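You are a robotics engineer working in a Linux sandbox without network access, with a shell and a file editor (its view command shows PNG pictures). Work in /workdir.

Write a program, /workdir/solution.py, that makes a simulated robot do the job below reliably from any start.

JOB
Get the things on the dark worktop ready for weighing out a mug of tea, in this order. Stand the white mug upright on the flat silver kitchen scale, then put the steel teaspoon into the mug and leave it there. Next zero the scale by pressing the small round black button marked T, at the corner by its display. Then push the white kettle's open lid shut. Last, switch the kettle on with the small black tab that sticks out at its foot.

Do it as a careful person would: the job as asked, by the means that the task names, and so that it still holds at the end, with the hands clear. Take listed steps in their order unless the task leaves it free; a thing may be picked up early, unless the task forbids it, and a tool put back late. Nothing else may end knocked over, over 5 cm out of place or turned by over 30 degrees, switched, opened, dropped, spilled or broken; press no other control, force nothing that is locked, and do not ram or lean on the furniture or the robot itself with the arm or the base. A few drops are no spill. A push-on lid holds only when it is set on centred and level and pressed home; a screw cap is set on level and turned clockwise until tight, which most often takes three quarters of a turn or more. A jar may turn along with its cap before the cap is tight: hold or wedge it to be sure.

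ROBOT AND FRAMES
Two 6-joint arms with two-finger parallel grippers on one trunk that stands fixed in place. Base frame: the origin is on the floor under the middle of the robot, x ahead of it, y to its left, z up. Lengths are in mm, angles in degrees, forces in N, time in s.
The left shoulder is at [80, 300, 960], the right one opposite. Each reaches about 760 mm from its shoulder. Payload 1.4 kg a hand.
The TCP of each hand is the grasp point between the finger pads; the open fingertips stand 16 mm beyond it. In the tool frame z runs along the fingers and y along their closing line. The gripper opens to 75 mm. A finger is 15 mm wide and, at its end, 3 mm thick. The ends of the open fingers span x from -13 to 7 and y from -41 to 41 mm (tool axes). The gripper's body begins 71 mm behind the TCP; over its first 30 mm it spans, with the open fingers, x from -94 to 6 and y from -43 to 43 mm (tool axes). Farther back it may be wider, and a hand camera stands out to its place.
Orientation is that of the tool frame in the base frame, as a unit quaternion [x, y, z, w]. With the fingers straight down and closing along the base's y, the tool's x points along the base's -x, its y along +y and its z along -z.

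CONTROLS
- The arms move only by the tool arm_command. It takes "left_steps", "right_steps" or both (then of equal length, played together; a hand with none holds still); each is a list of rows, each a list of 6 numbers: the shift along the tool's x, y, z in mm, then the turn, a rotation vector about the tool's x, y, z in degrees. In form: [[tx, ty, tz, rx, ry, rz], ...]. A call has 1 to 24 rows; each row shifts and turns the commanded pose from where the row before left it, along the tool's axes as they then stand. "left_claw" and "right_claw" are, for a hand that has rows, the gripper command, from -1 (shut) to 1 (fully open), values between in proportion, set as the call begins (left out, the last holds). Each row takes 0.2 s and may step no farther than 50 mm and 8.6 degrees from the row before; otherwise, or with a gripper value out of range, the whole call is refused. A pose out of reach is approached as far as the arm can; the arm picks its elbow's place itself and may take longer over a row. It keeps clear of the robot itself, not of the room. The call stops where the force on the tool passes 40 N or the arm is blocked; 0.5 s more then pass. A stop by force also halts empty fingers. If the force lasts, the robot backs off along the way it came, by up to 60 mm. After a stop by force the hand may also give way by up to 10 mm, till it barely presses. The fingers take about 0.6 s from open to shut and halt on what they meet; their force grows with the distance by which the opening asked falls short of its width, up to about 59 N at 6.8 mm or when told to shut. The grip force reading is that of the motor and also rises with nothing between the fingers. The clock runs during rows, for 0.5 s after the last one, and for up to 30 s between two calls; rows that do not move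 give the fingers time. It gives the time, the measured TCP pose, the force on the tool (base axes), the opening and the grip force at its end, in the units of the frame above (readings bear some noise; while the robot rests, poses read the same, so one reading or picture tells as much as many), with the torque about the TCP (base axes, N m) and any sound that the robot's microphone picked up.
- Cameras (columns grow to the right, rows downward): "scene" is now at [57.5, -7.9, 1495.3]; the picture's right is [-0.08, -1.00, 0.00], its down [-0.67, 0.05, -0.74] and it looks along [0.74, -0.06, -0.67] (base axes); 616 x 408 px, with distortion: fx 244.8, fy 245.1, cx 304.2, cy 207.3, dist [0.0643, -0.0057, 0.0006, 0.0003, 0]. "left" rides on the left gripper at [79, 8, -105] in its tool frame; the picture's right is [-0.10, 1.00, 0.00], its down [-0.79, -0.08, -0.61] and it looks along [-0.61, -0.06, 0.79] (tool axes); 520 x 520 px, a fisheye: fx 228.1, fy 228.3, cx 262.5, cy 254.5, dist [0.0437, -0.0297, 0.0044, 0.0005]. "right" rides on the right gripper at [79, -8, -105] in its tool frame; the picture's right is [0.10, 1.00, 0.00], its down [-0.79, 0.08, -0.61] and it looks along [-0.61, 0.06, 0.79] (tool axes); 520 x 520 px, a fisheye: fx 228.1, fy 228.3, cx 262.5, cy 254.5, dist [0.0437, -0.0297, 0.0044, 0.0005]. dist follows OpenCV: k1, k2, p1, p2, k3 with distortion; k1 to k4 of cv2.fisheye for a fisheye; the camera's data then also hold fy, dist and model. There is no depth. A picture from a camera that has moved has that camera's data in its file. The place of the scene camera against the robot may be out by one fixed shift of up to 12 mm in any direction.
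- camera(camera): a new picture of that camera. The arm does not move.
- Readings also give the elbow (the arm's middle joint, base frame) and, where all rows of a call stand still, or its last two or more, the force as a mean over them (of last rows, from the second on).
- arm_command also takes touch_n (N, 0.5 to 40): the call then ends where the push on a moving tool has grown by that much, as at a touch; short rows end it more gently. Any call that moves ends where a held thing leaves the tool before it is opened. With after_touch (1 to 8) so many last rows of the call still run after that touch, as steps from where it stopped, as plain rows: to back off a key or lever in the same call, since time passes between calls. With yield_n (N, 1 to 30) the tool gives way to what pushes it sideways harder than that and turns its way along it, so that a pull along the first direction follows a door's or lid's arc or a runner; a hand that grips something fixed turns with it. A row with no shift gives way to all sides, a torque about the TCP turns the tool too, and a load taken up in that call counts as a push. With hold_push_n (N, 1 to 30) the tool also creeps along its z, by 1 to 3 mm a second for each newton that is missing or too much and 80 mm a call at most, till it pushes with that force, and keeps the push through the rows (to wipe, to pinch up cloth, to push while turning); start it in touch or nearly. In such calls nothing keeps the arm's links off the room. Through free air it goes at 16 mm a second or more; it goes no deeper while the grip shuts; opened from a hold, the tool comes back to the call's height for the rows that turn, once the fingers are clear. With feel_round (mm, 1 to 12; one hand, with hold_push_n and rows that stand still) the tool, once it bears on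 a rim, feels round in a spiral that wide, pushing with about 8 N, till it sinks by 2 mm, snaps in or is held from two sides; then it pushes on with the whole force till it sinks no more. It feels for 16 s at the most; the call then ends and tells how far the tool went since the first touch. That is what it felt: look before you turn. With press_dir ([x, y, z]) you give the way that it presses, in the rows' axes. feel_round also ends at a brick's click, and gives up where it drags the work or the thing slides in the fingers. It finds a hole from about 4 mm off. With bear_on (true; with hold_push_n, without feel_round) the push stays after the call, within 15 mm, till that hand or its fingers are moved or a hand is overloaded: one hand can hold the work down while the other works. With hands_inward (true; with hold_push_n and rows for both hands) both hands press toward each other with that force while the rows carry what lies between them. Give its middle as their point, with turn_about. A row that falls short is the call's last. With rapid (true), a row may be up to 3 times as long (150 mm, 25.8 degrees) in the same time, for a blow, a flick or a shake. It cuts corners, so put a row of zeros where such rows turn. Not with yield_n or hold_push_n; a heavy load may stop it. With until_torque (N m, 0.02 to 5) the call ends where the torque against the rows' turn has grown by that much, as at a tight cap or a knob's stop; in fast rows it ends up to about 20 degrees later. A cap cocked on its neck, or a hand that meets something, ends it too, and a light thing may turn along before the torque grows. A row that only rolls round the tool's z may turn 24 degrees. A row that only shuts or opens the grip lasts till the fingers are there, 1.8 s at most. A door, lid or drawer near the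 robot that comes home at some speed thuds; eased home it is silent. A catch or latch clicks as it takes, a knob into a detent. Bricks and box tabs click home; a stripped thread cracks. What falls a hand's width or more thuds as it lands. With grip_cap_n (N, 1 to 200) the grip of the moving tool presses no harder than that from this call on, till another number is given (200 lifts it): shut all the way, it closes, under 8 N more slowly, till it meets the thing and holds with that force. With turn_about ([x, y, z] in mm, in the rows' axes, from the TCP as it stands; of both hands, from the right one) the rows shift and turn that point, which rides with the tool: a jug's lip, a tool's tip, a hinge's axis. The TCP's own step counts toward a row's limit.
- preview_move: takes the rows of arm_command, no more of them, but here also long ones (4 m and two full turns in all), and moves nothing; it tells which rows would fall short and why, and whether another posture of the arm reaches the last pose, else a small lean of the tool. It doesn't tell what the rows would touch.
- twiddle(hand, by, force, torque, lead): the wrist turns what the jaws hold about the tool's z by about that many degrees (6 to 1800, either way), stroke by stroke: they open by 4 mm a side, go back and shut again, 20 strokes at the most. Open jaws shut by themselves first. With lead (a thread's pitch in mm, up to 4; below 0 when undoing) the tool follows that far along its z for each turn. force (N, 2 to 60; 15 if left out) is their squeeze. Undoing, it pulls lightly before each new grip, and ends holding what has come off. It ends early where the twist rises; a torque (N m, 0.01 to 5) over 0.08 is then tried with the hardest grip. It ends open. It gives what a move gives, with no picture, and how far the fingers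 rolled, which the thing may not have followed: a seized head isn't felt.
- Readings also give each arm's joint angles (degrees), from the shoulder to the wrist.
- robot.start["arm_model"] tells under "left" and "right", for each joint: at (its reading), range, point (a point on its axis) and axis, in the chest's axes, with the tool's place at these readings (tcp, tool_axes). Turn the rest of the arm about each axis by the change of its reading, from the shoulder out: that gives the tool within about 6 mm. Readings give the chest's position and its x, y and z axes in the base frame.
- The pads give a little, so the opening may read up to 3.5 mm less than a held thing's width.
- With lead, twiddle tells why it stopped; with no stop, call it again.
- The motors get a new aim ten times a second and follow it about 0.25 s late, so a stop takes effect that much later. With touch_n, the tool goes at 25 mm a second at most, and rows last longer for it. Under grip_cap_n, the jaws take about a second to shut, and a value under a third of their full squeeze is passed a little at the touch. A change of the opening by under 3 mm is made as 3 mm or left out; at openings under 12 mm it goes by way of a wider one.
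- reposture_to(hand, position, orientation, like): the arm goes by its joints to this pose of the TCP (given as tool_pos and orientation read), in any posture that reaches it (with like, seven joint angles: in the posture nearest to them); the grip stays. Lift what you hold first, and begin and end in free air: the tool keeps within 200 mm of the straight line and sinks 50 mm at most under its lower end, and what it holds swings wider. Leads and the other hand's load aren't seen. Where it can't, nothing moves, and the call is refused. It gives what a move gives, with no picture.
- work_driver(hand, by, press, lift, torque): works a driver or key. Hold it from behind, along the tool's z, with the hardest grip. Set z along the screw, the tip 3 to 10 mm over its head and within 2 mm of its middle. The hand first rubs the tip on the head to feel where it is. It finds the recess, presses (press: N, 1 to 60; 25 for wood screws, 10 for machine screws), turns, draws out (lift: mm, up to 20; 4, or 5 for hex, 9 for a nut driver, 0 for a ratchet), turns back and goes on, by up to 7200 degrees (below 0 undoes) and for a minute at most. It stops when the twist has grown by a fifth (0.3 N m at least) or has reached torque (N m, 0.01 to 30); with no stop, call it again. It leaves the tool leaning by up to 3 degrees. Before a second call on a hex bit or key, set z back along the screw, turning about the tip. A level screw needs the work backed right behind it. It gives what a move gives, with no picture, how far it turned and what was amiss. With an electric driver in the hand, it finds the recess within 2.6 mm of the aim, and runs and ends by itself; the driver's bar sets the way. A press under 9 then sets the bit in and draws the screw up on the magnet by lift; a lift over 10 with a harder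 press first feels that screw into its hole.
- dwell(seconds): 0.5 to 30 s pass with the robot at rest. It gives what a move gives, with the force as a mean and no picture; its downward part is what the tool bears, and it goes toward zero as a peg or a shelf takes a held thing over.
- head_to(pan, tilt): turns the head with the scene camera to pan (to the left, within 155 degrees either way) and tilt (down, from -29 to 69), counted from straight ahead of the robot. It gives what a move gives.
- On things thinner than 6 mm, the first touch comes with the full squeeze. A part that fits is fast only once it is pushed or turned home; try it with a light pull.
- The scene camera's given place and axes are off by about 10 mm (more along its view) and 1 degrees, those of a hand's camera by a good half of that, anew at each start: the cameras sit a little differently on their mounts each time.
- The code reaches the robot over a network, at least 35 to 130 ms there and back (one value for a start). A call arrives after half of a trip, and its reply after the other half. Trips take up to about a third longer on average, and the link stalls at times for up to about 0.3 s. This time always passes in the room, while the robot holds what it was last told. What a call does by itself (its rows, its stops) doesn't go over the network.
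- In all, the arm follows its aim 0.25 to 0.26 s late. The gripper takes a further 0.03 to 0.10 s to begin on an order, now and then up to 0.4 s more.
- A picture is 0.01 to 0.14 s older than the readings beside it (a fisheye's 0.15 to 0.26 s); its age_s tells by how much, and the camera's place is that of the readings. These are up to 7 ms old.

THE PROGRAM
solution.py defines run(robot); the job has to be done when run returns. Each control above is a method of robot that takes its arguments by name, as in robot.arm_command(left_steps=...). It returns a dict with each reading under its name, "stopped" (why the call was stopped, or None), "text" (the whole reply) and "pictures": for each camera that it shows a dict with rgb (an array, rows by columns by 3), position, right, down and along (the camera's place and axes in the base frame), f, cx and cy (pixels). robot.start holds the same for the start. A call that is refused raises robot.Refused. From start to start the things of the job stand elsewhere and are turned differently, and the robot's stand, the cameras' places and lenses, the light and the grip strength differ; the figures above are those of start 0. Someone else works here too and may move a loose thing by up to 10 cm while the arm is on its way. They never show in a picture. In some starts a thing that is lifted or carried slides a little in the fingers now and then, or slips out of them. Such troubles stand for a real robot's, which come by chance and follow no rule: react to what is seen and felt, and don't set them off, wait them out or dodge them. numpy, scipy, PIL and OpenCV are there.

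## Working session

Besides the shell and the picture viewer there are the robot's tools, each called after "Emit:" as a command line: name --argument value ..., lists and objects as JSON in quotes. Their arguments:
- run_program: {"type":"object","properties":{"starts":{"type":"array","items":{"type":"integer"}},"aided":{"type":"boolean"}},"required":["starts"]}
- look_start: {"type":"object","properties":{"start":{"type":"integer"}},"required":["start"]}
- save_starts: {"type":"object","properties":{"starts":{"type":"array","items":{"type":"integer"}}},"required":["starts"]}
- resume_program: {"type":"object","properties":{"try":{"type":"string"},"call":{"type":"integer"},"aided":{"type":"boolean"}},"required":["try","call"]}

Start 0 reads:
t: 0.0
left_tool_pos: [396.7, 301.5, 892.3]
left_orientation: [0.002, 1.0, 0.003, 0.0]
left_contact_force: [0.1, 0.0, 0.8]
left_moment: [-0.01, -0.03, -0.03]
left_width: 75.1
left_grasp_force: 0.1
left_joint angles: [0.0, 26.3, 0.0, 92.3, 61.5, 90.4, -0.2]
left_elbow: [197.0, 300.2, 1197.0]
right_tool_pos: [288.2, -571.7, 893.3]
right_orientation: [0.003, 1.0, -0.011, 0.001]
right_contact_force: [-0.1, 0.6, 0.2]
right_moment: [0.0, 0.03, -0.02]
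right_width: 75.1
right_grasp_force: 0.0
right_joint angles: [-44.6, 26.1, 0.0, 92.1, 60.7, 90.8, -44.3]
right_elbow: [157.1, -395.9, 1197.1]
chest position: [0.1, 0.1, 960.1]
chest axes: [[1.0, 0.0, 0.0], [0.0, 1.0, 0.0], [0.0, 0.0, 1.0]]
head pan, tilt: [-4.4, 41.9]
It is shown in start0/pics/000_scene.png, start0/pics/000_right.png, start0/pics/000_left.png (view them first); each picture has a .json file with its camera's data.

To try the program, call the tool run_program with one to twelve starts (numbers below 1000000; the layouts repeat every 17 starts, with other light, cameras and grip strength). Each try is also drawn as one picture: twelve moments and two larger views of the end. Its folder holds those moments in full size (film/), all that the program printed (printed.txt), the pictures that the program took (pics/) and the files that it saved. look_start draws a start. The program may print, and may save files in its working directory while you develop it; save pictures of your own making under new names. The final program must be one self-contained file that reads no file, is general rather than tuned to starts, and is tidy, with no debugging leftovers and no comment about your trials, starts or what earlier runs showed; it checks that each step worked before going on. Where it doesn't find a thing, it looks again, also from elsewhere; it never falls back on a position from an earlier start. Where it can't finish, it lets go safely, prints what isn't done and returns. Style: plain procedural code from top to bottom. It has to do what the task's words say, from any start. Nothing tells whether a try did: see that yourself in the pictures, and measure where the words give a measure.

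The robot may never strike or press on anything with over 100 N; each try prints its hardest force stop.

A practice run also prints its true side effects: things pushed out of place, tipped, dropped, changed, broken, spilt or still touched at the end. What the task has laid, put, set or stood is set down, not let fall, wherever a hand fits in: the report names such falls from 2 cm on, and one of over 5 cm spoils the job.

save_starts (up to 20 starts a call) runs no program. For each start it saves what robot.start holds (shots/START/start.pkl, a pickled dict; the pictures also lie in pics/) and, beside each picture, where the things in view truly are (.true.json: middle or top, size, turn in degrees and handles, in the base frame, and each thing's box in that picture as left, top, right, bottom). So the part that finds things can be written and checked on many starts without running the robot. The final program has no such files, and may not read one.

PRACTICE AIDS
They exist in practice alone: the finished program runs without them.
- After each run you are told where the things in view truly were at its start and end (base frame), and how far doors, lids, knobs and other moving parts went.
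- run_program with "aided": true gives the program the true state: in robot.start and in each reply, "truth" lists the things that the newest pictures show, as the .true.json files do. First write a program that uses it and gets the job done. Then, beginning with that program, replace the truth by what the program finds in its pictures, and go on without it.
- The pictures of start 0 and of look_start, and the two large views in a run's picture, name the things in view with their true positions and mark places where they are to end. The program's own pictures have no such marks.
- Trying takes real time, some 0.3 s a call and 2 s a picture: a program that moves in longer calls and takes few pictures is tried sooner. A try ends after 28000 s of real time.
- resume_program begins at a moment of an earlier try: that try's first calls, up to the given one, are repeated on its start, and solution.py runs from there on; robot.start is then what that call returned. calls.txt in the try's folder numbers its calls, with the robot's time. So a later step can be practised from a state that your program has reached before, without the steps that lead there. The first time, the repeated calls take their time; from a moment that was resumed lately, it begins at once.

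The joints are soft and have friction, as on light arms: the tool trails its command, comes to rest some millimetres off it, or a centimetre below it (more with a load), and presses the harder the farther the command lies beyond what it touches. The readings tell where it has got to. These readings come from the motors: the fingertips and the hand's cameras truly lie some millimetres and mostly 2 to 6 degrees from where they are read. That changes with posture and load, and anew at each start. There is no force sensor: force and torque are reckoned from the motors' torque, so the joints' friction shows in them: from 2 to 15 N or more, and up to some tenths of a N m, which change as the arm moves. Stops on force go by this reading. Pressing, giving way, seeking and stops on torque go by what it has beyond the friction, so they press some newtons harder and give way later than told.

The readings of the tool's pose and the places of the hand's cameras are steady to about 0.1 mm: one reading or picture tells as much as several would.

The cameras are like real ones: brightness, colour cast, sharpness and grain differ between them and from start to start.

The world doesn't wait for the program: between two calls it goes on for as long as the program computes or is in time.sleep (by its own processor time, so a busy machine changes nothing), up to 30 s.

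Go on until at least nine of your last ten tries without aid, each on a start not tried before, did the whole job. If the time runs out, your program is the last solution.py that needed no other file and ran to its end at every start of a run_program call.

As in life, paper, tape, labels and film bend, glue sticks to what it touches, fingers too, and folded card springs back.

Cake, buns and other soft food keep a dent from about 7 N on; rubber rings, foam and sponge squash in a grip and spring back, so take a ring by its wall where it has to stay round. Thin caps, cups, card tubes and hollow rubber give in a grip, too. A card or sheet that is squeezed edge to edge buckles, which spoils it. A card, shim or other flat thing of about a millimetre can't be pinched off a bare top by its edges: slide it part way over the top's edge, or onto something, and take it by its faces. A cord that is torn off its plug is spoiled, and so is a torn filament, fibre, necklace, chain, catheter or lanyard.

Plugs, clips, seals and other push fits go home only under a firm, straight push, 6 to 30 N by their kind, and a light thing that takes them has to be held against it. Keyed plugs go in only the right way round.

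```bash
cd /workdir; ls -laR . | head -50; cat start0/pics/*.json; nproc; python3 -c "import cv2, numpy, scipy; print(cv2.__version__, numpy.__version__, scipy.__version__)"
```

```text
.:
total 16
drwxr-xr-x  4 agent agent 4096 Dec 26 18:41 .
drwxr-xr-x 22 root  root  4096 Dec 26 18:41 ..
drwxr-xr-x  2 agent agent 4096 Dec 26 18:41 pics
drwxr-xr-x  3 agent agent 4096 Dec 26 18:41 start0

./pics:
total 8
drwxr-xr-x 2 agent agent 4096 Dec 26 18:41 .
drwxr-xr-x 4 agent agent 4096 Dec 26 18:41 ..

./start0:
total 12
drwxr-xr-x 3 agent agent 4096 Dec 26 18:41 .
drwxr-xr-x 4 agent agent 4096 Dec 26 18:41 ..
drwxr-xr-x 2 agent agent 4096 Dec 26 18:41 pics

./start0/pics:
total 1028
drwxr-xr-x 2 agent agent   4096 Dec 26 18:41 .
drwxr-xr-x 3 agent agent   4096 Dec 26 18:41 ..
-rw-r--r-- 1 agent agent    271 Jan  1  1970 000_left.json
-rw-r--r-- 1 agent agent 357927 Jan  1  1970 000_left.png
-rw-r--r-- 1 agent agent    273 Jan  1  1970 000_right.json
-rw-r--r-- 1 agent agent 261315 Jan  1  1970 000_right.png
-rw-r--r-- 1 agent agent    273 Jan  1  1970 000_scene.json
-rw-r--r-- 1 agent agent 406218 Jan  1  1970 000_scene.png
{"position": [317.5, 308.9, 997.0], "right": [0.1009, 0.9949, 0.0079], "down": [0.7875, -0.0848, 0.6105], "along": [0.6081, -0.0554, -0.792], "f": 228.1, "cx": 262.5, "cy": 254.5, "fy": 228.3, "dist": [0.0437, -0.0297, 0.0044, 0.0005], "model": "fisheye", "age_s": 0.249}{"position": [209.8, -577.1, 997.7], "right": [-0.0932, 0.9954, -0.0219], "down": [0.7864, 0.0871, 0.6116], "along": [0.6107, 0.0398, -0.7908], "f": 228.1, "cx": 262.5, "cy": 254.5, "fy": 228.3, "dist": [0.0437, -0.0297, 0.0044, 0.0005], "model": "fisheye", "age_s": 0.224}{"position": [57.5, -7.9, 1495.3], "right": [-0.0761, -0.9971, 0.0], "down": [-0.6665, 0.0509, -0.7438], "along": [0.7416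, -0.0566, -0.6685], "f": 244.8, "cx": 304.2, "cy": 207.3, "fy": 245.1, "dist": [0.0643, -0.0057, 0.0006, 0.0003, 0], "model": "radial", "age_s": 0.077}2
4.12.0 2.3.5 1.16.1
```

View /workdir/start0/pics/000_scene.png

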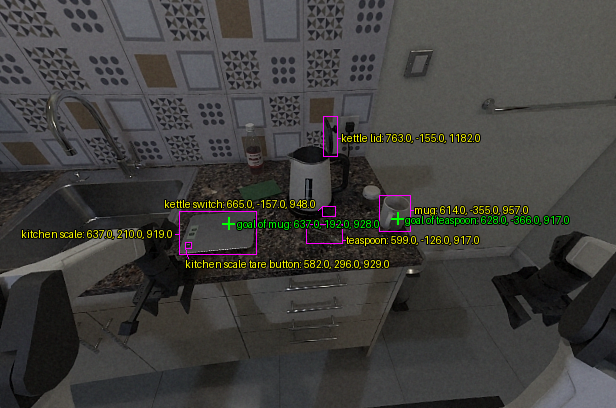

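View /workdir/start0/pics/000_left.png

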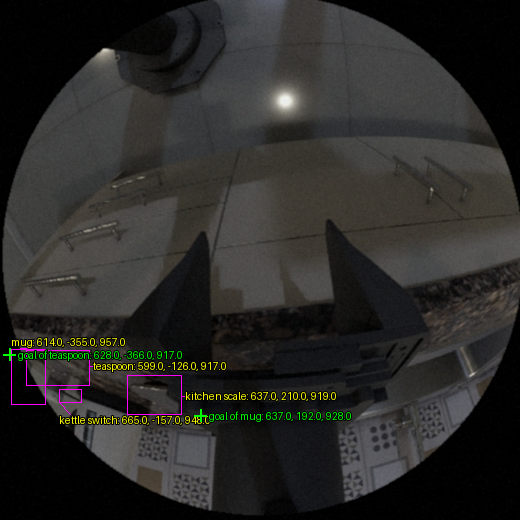

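View /workdir/start0/pics/000_right.png

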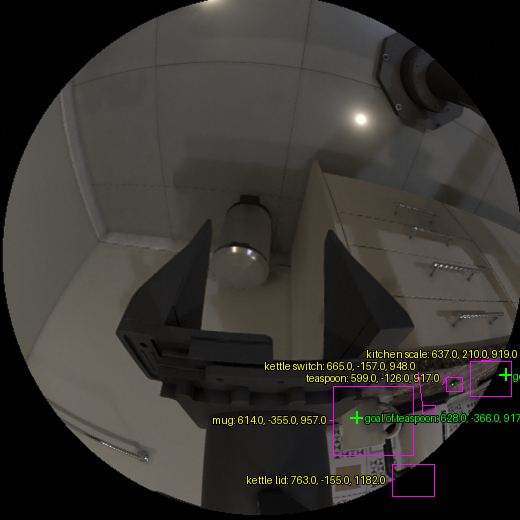

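Emit:
save_starts --starts '[0,1,2,3,4,5,6,7,8,9,10,11,12,13,14,15,16]'

```text
shots/0: start.pkl, pics/000_scene.true.json, pics/000_right.true.json, pics/000_left.true.json
shots/1: start.pkl, pics/000_scene.true.json, pics/000_right.true.json, pics/000_left.true.json
shots/2: start.pkl, pics/000_scene.true.json, pics/000_right.true.json, pics/000_left.true.json
shots/3: start.pkl, pics/000_scene.true.json, pics/000_right.true.json, pics/000_left.true.json
shots/4: start.pkl, pics/000_scene.true.json, pics/000_right.true.json, pics/000_left.true.json
shots/5: start.pkl, pics/000_scene.true.json, pics/000_right.true.json, pics/000_left.true.json
shots/6: start.pkl, pics/000_scene.true.json, pics/000_right.true.json, pics/000_left.true.json
shots/7: start.pkl, pics/000_scene.true.json, pics/000_right.true.json, pics/000_left.true.json
shots/8: start.pkl, pics/000_scene.true.json, pics/000_right.true.json, pics/000_left.true.json
shots/9: start.pkl, pics/000_scene.true.json, pics/000_right.true.json, pics/000_left.true.json
shots/10: start.pkl, pics/000_scene.true.json, pics/000_right.true.json, pics/000_left.true.json
shots/11: start.pkl, pics/000_scene.true.json, pics/000_right.true.json, pics/000_left.true.json
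shots/12: start.pkl, pics/000_scene.true.json, pics/000_right.true.json, pics/000_left.true.json
shots/13: start.pkl, pics/000_scene.true.json, pics/000_right.true.json, pics/000_left.true.json
shots/14: start.pkl, pics/000_scene.true.json, pics/000_right.true.json, pics/000_left.true.json
shots/15: start.pkl, pics/000_scene.true.json, pics/000_right.true.json, pics/000_left.true.json
shots/16: start.pkl, pics/000_scene.true.json, pics/000_right.true.json, pics/000_left.true.json
```

```bash
cd /workdir; ls -R shots/0; cat shots/0/pics/000_scene.true.json; echo; python3 -c "
import pickle
d=pickle.load(open('shots/0/start.pkl','rb'))
for k,v in d.items():
    if k=='pictures':
        for c,p in v.items(): print(c,{a:(b if a!='rgb' else b.shape) for a,b in p.items()})
    else: print(k,':',v)
"
```

```text
shots/0:
pics
start.pkl

shots/0/pics:
000_left.json
000_left.png
000_left.true.json
000_right.json
000_right.png
000_right.true.json
000_scene.json
000_scene.png
000_scene.true.json
{"time_s": 0.0, "things": [{"name": "mug", "centre": [614.0, -355.0, 957.0], "size": [116.0, 78.0, 95.0], "yaw": 142.0, "tilt": 0, "foot_top_z": [910.0, 1005.0], "handles": [[572.0, -322.0, 965.0]], "box": [379, 195, 410, 231]}, {"name": "kitchen scale pan", "top": [637.0, 192.0, 928.0], "size": [146.0, 140.0], "yaw": 180.0}, {"name": "teaspoon", "centre": [599.0, -126.0, 917.0], "size": [140.0, 29.0, 14.0], "yaw": -134.0, "tilt": 0, "foot_top_z": [910.0, 924.0], "handles": [[613.0, -112.0, 917.0]], "box": [306, 224, 342, 243]}, {"name": "tea mug", "top": [628.0, -366.0, 917.0], "size": [51.0, 51.0], "yaw": 142.0}, {"name": "kitchen scale tare button", "centre": [582.0, 296.0, 929.0], "handles": [[582.0, 296.0, 931.0]], "moves": "slides", "axis": [0.0, 0.0, -1.0], "now": -0.0, "shut_open":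 [0.0, 2.0], "box": [185, 242, 191, 248]}, {"name": "kettle lid", "centre": [763.0, -155.0, 1182.0], "handles": [[762.0, -176.0, 1202.0]], "moves": "turns", "axis": [1.0, 0.0, 0.0], "pivot": [762.0, -164.0, 1125.0], "now": 82.0, "shut_open": [0.0, 82.0], "box": [323, 116, 337, 156]}, {"name": "kettle switch", "centre": [665.0, -157.0, 948.0], "handles": [[661.0, -160.0, 952.0]], "moves": "turns", "axis": [0.5, -0.87, 0.0], "pivot": [699.0, -138.0, 948.0], "now": 0.0, "shut_open": [0.0, 14.0], "box": [322, 206, 335, 216]}, {"name": "kitchen scale", "centre": [637.0, 210.0, 919.0], "size": [170.0, 220.0, 18.0], "yaw": 180.0, "tilt": 0, "foot_top_z": [910.0, 928.0], "box": [179, 211, 256, 254]}]}
stopped : None
text : t: 0.0
left_tool_pos: [396.7, 301.5, 892.3]
left_orientation: [0.002, 1.0, 0.003, 0.0]
left_contact_force: [0.1, 0.0, 0.8]
left_moment: [-0.01, -0.03, -0.03]
left_width: 75.1
left_grasp_force: 0.1
left_joint angles: [0.0, 26.3, 0.0, 92.3, 61.5, 90.4, -0.2]
left_elbow: [197.0, 300.2, 1197.0]
right_tool_pos: [288.2, -571.7, 893.3]
right_orientation: [0.003, 1.0, -0.011, 0.001]
right_contact_force: [-0.1, 0.6, 0.2]
right_moment: [0.0, 0.03, -0.02]
right_width: 75.1
right_grasp_force: 0.0
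right_joint angles: [-44.6, 26.1, 0.0, 92.1, 60.7, 90.8, -44.3]
right_elbow: [157.1, -395.9, 1197.1]
chest position: [0.1, 0.1, 960.1]
chest axes: [[1.0, 0.0, 0.0], [0.0, 1.0, 0.0], [0.0, 0.0, 1.0]]
head pan, tilt: [-4.4, 41.9]
t : 0.0
left_tool_pos : [396.7, 301.5, 892.3]
left_orientation : [0.002, 1.0, 0.003, 0.0]
left_contact_force : [0.1, 0.0, 0.8]
left_moment : [-0.01, -0.03, -0.03]
left_width : 75.1
left_grasp_force : 0.1
left_joint angles : [0.0, 26.3, 0.0, 92.3, 61.5, 90.4, -0.2]
left_elbow : [197.0, 300.2, 1197.0]
right_tool_pos : [288.2, -571.7, 893.3]
right_orientation : [0.003, 1.0, -0.011, 0.001]
right_contact_force : [-0.1, 0.6, 0.2]
right_moment : [0.0, 0.03, -0.02]
right_width : 75.1
right_grasp_force : 0.0
right_joint angles : [-44.6, 26.1, 0.0, 92.1, 60.7, 90.8, -44.3]
right_elbow : [157.1, -395.9, 1197.1]
chest position : [0.1, 0.1, 960.1]
chest axes : [[1.0, 0.0, 0.0], [0.0, 1.0, 0.0], [0.0, 0.0, 1.0]]
head pan, tilt : [-4.4, 41.9]
scene {'position': array([  57.5,   -7.9, 1495.3]), 'right': array([-0.0761, -0.9971,  0.    ]), 'down': array([-0.6665,  0.0509, -0.7438]), 'along': array([ 0.7416, -0.0566, -0.6685]), 'f': 244.8, 'cx': 304.2, 'cy': 207.3, 'fy': 245.1, 'dist': array([ 0.0643, -0.0057,  0.0006,  0.0003,  0.    ]), 'model': 'radial', 'age_s': 0.077, 'rgb': (408, 616, 3)}
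right {'position': array([ 209.8, -577.1,  997.7]), 'right': array([-0.0932,  0.9954, -0.0219]), 'down': array([0.7864, 0.0871, 0.6116]), 'along': array([ 0.6107,  0.0398, -0.7908]), 'f': 228.1, 'cx': 262.5, 'cy': 254.5, 'fy': 228.3, 'dist': array([ 0.0437, -0.0297,  0.0044,  0.0005]), 'model': 'fisheye', 'age_s': 0.224, 'rgb': (520, 520, 3)}
left {'position': array([317.5, 308.9, 997. ]), 'right': array([0.1009, 0.9949, 0.0079]), 'down': array([ 0.7875, -0.0848,  0.6105]), 'along': array([ 0.6081, -0.0554, -0.792 ]), 'f': 228.1, 'cx': 262.5, 'cy': 254.5, 'fy': 228.3, 'dist': array([ 0.0437, -0.0297,  0.0044,  0.0005]), 'model': 'fisheye', 'age_s': 0.249, 'rgb': (520, 520, 3)}
arm_model : {'left': {'at': [0.01, 26.26, 0.0, 92.26, 61.51, 90.43, -0.23], 'range': [[-148.0, 173.0], [-88.0, 118.0], [0.0, 0.0], [2.0, 175.0], [-88.0, 88.0], [2.0, 178.0], [-118.0, 118.0]], 'point': [[60.0, 300.0, -40.9], [80.0, 300.0, 0.0], [80.0, 300.0, 0.0], [196.8, 299.9, 236.8], [440.7, 299.9, 172.5], [480.2, 299.9, 98.5], [440.7, 300.2, 63.2]], 'axis': [[0.0, 0.0, -1.0], [0.0002, 1.0, 0.0], [0.0, 0.0, 0.0], [0.0002, 1.0, 0.0], [0.0002, 1.0, 0.0], [1.0, -0.0002, -0.0005], [0.0005, -0.0076, 1.0]], 'slides': [False, False, False, False, False, False, False], 'tcp': [396.6, 301.4, -67.8], 'tool_axes': [[-1.0, 0.0042, 0.0005], [0.0042, 1.0, 0.0076], [-0.0005, 0.0076, -1.0]]}, 'right': {'at': [-44.61, 26.15, 0.0, 92.12, 60.73, 90.84, -44.32], 'range': [[-148.0, 173.0], [-88.0, 118.0], [0.0, 0.0], [2.0, 175.0], [-88.0, 88.0], [2.0, 178.0], [-118.0, 118.0]], 'point': [[60.0, -300.0, -40.9], [74.3, -314.0, 0.0], [74.3, -314.0, 0.0], [157.1, -395.7, 237.0], [330.9, -567.2, 173.8], [360.0, -595.9, 100.5], [331.9, -568.9, 64.5]], 'axis': [[0.0, 0.0, 1.0], [0.7022, 0.7119, 0.0], [0.0, 0.0, 0.0], [0.7022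, 0.7119, 0.0], [0.7022, 0.7119, 0.0], [-0.7118, 0.7021, -0.0174], [0.0022, -0.0226, -0.9997]], 'slides': [False, False, False, False, False, False, False], 'tcp': [288.2, -571.7, -66.6], 'tool_axes': [[-1.0, 0.005, -0.0023], [0.0051, 0.9997, -0.0226], [0.0022, -0.0226, -0.9997]]}}
```

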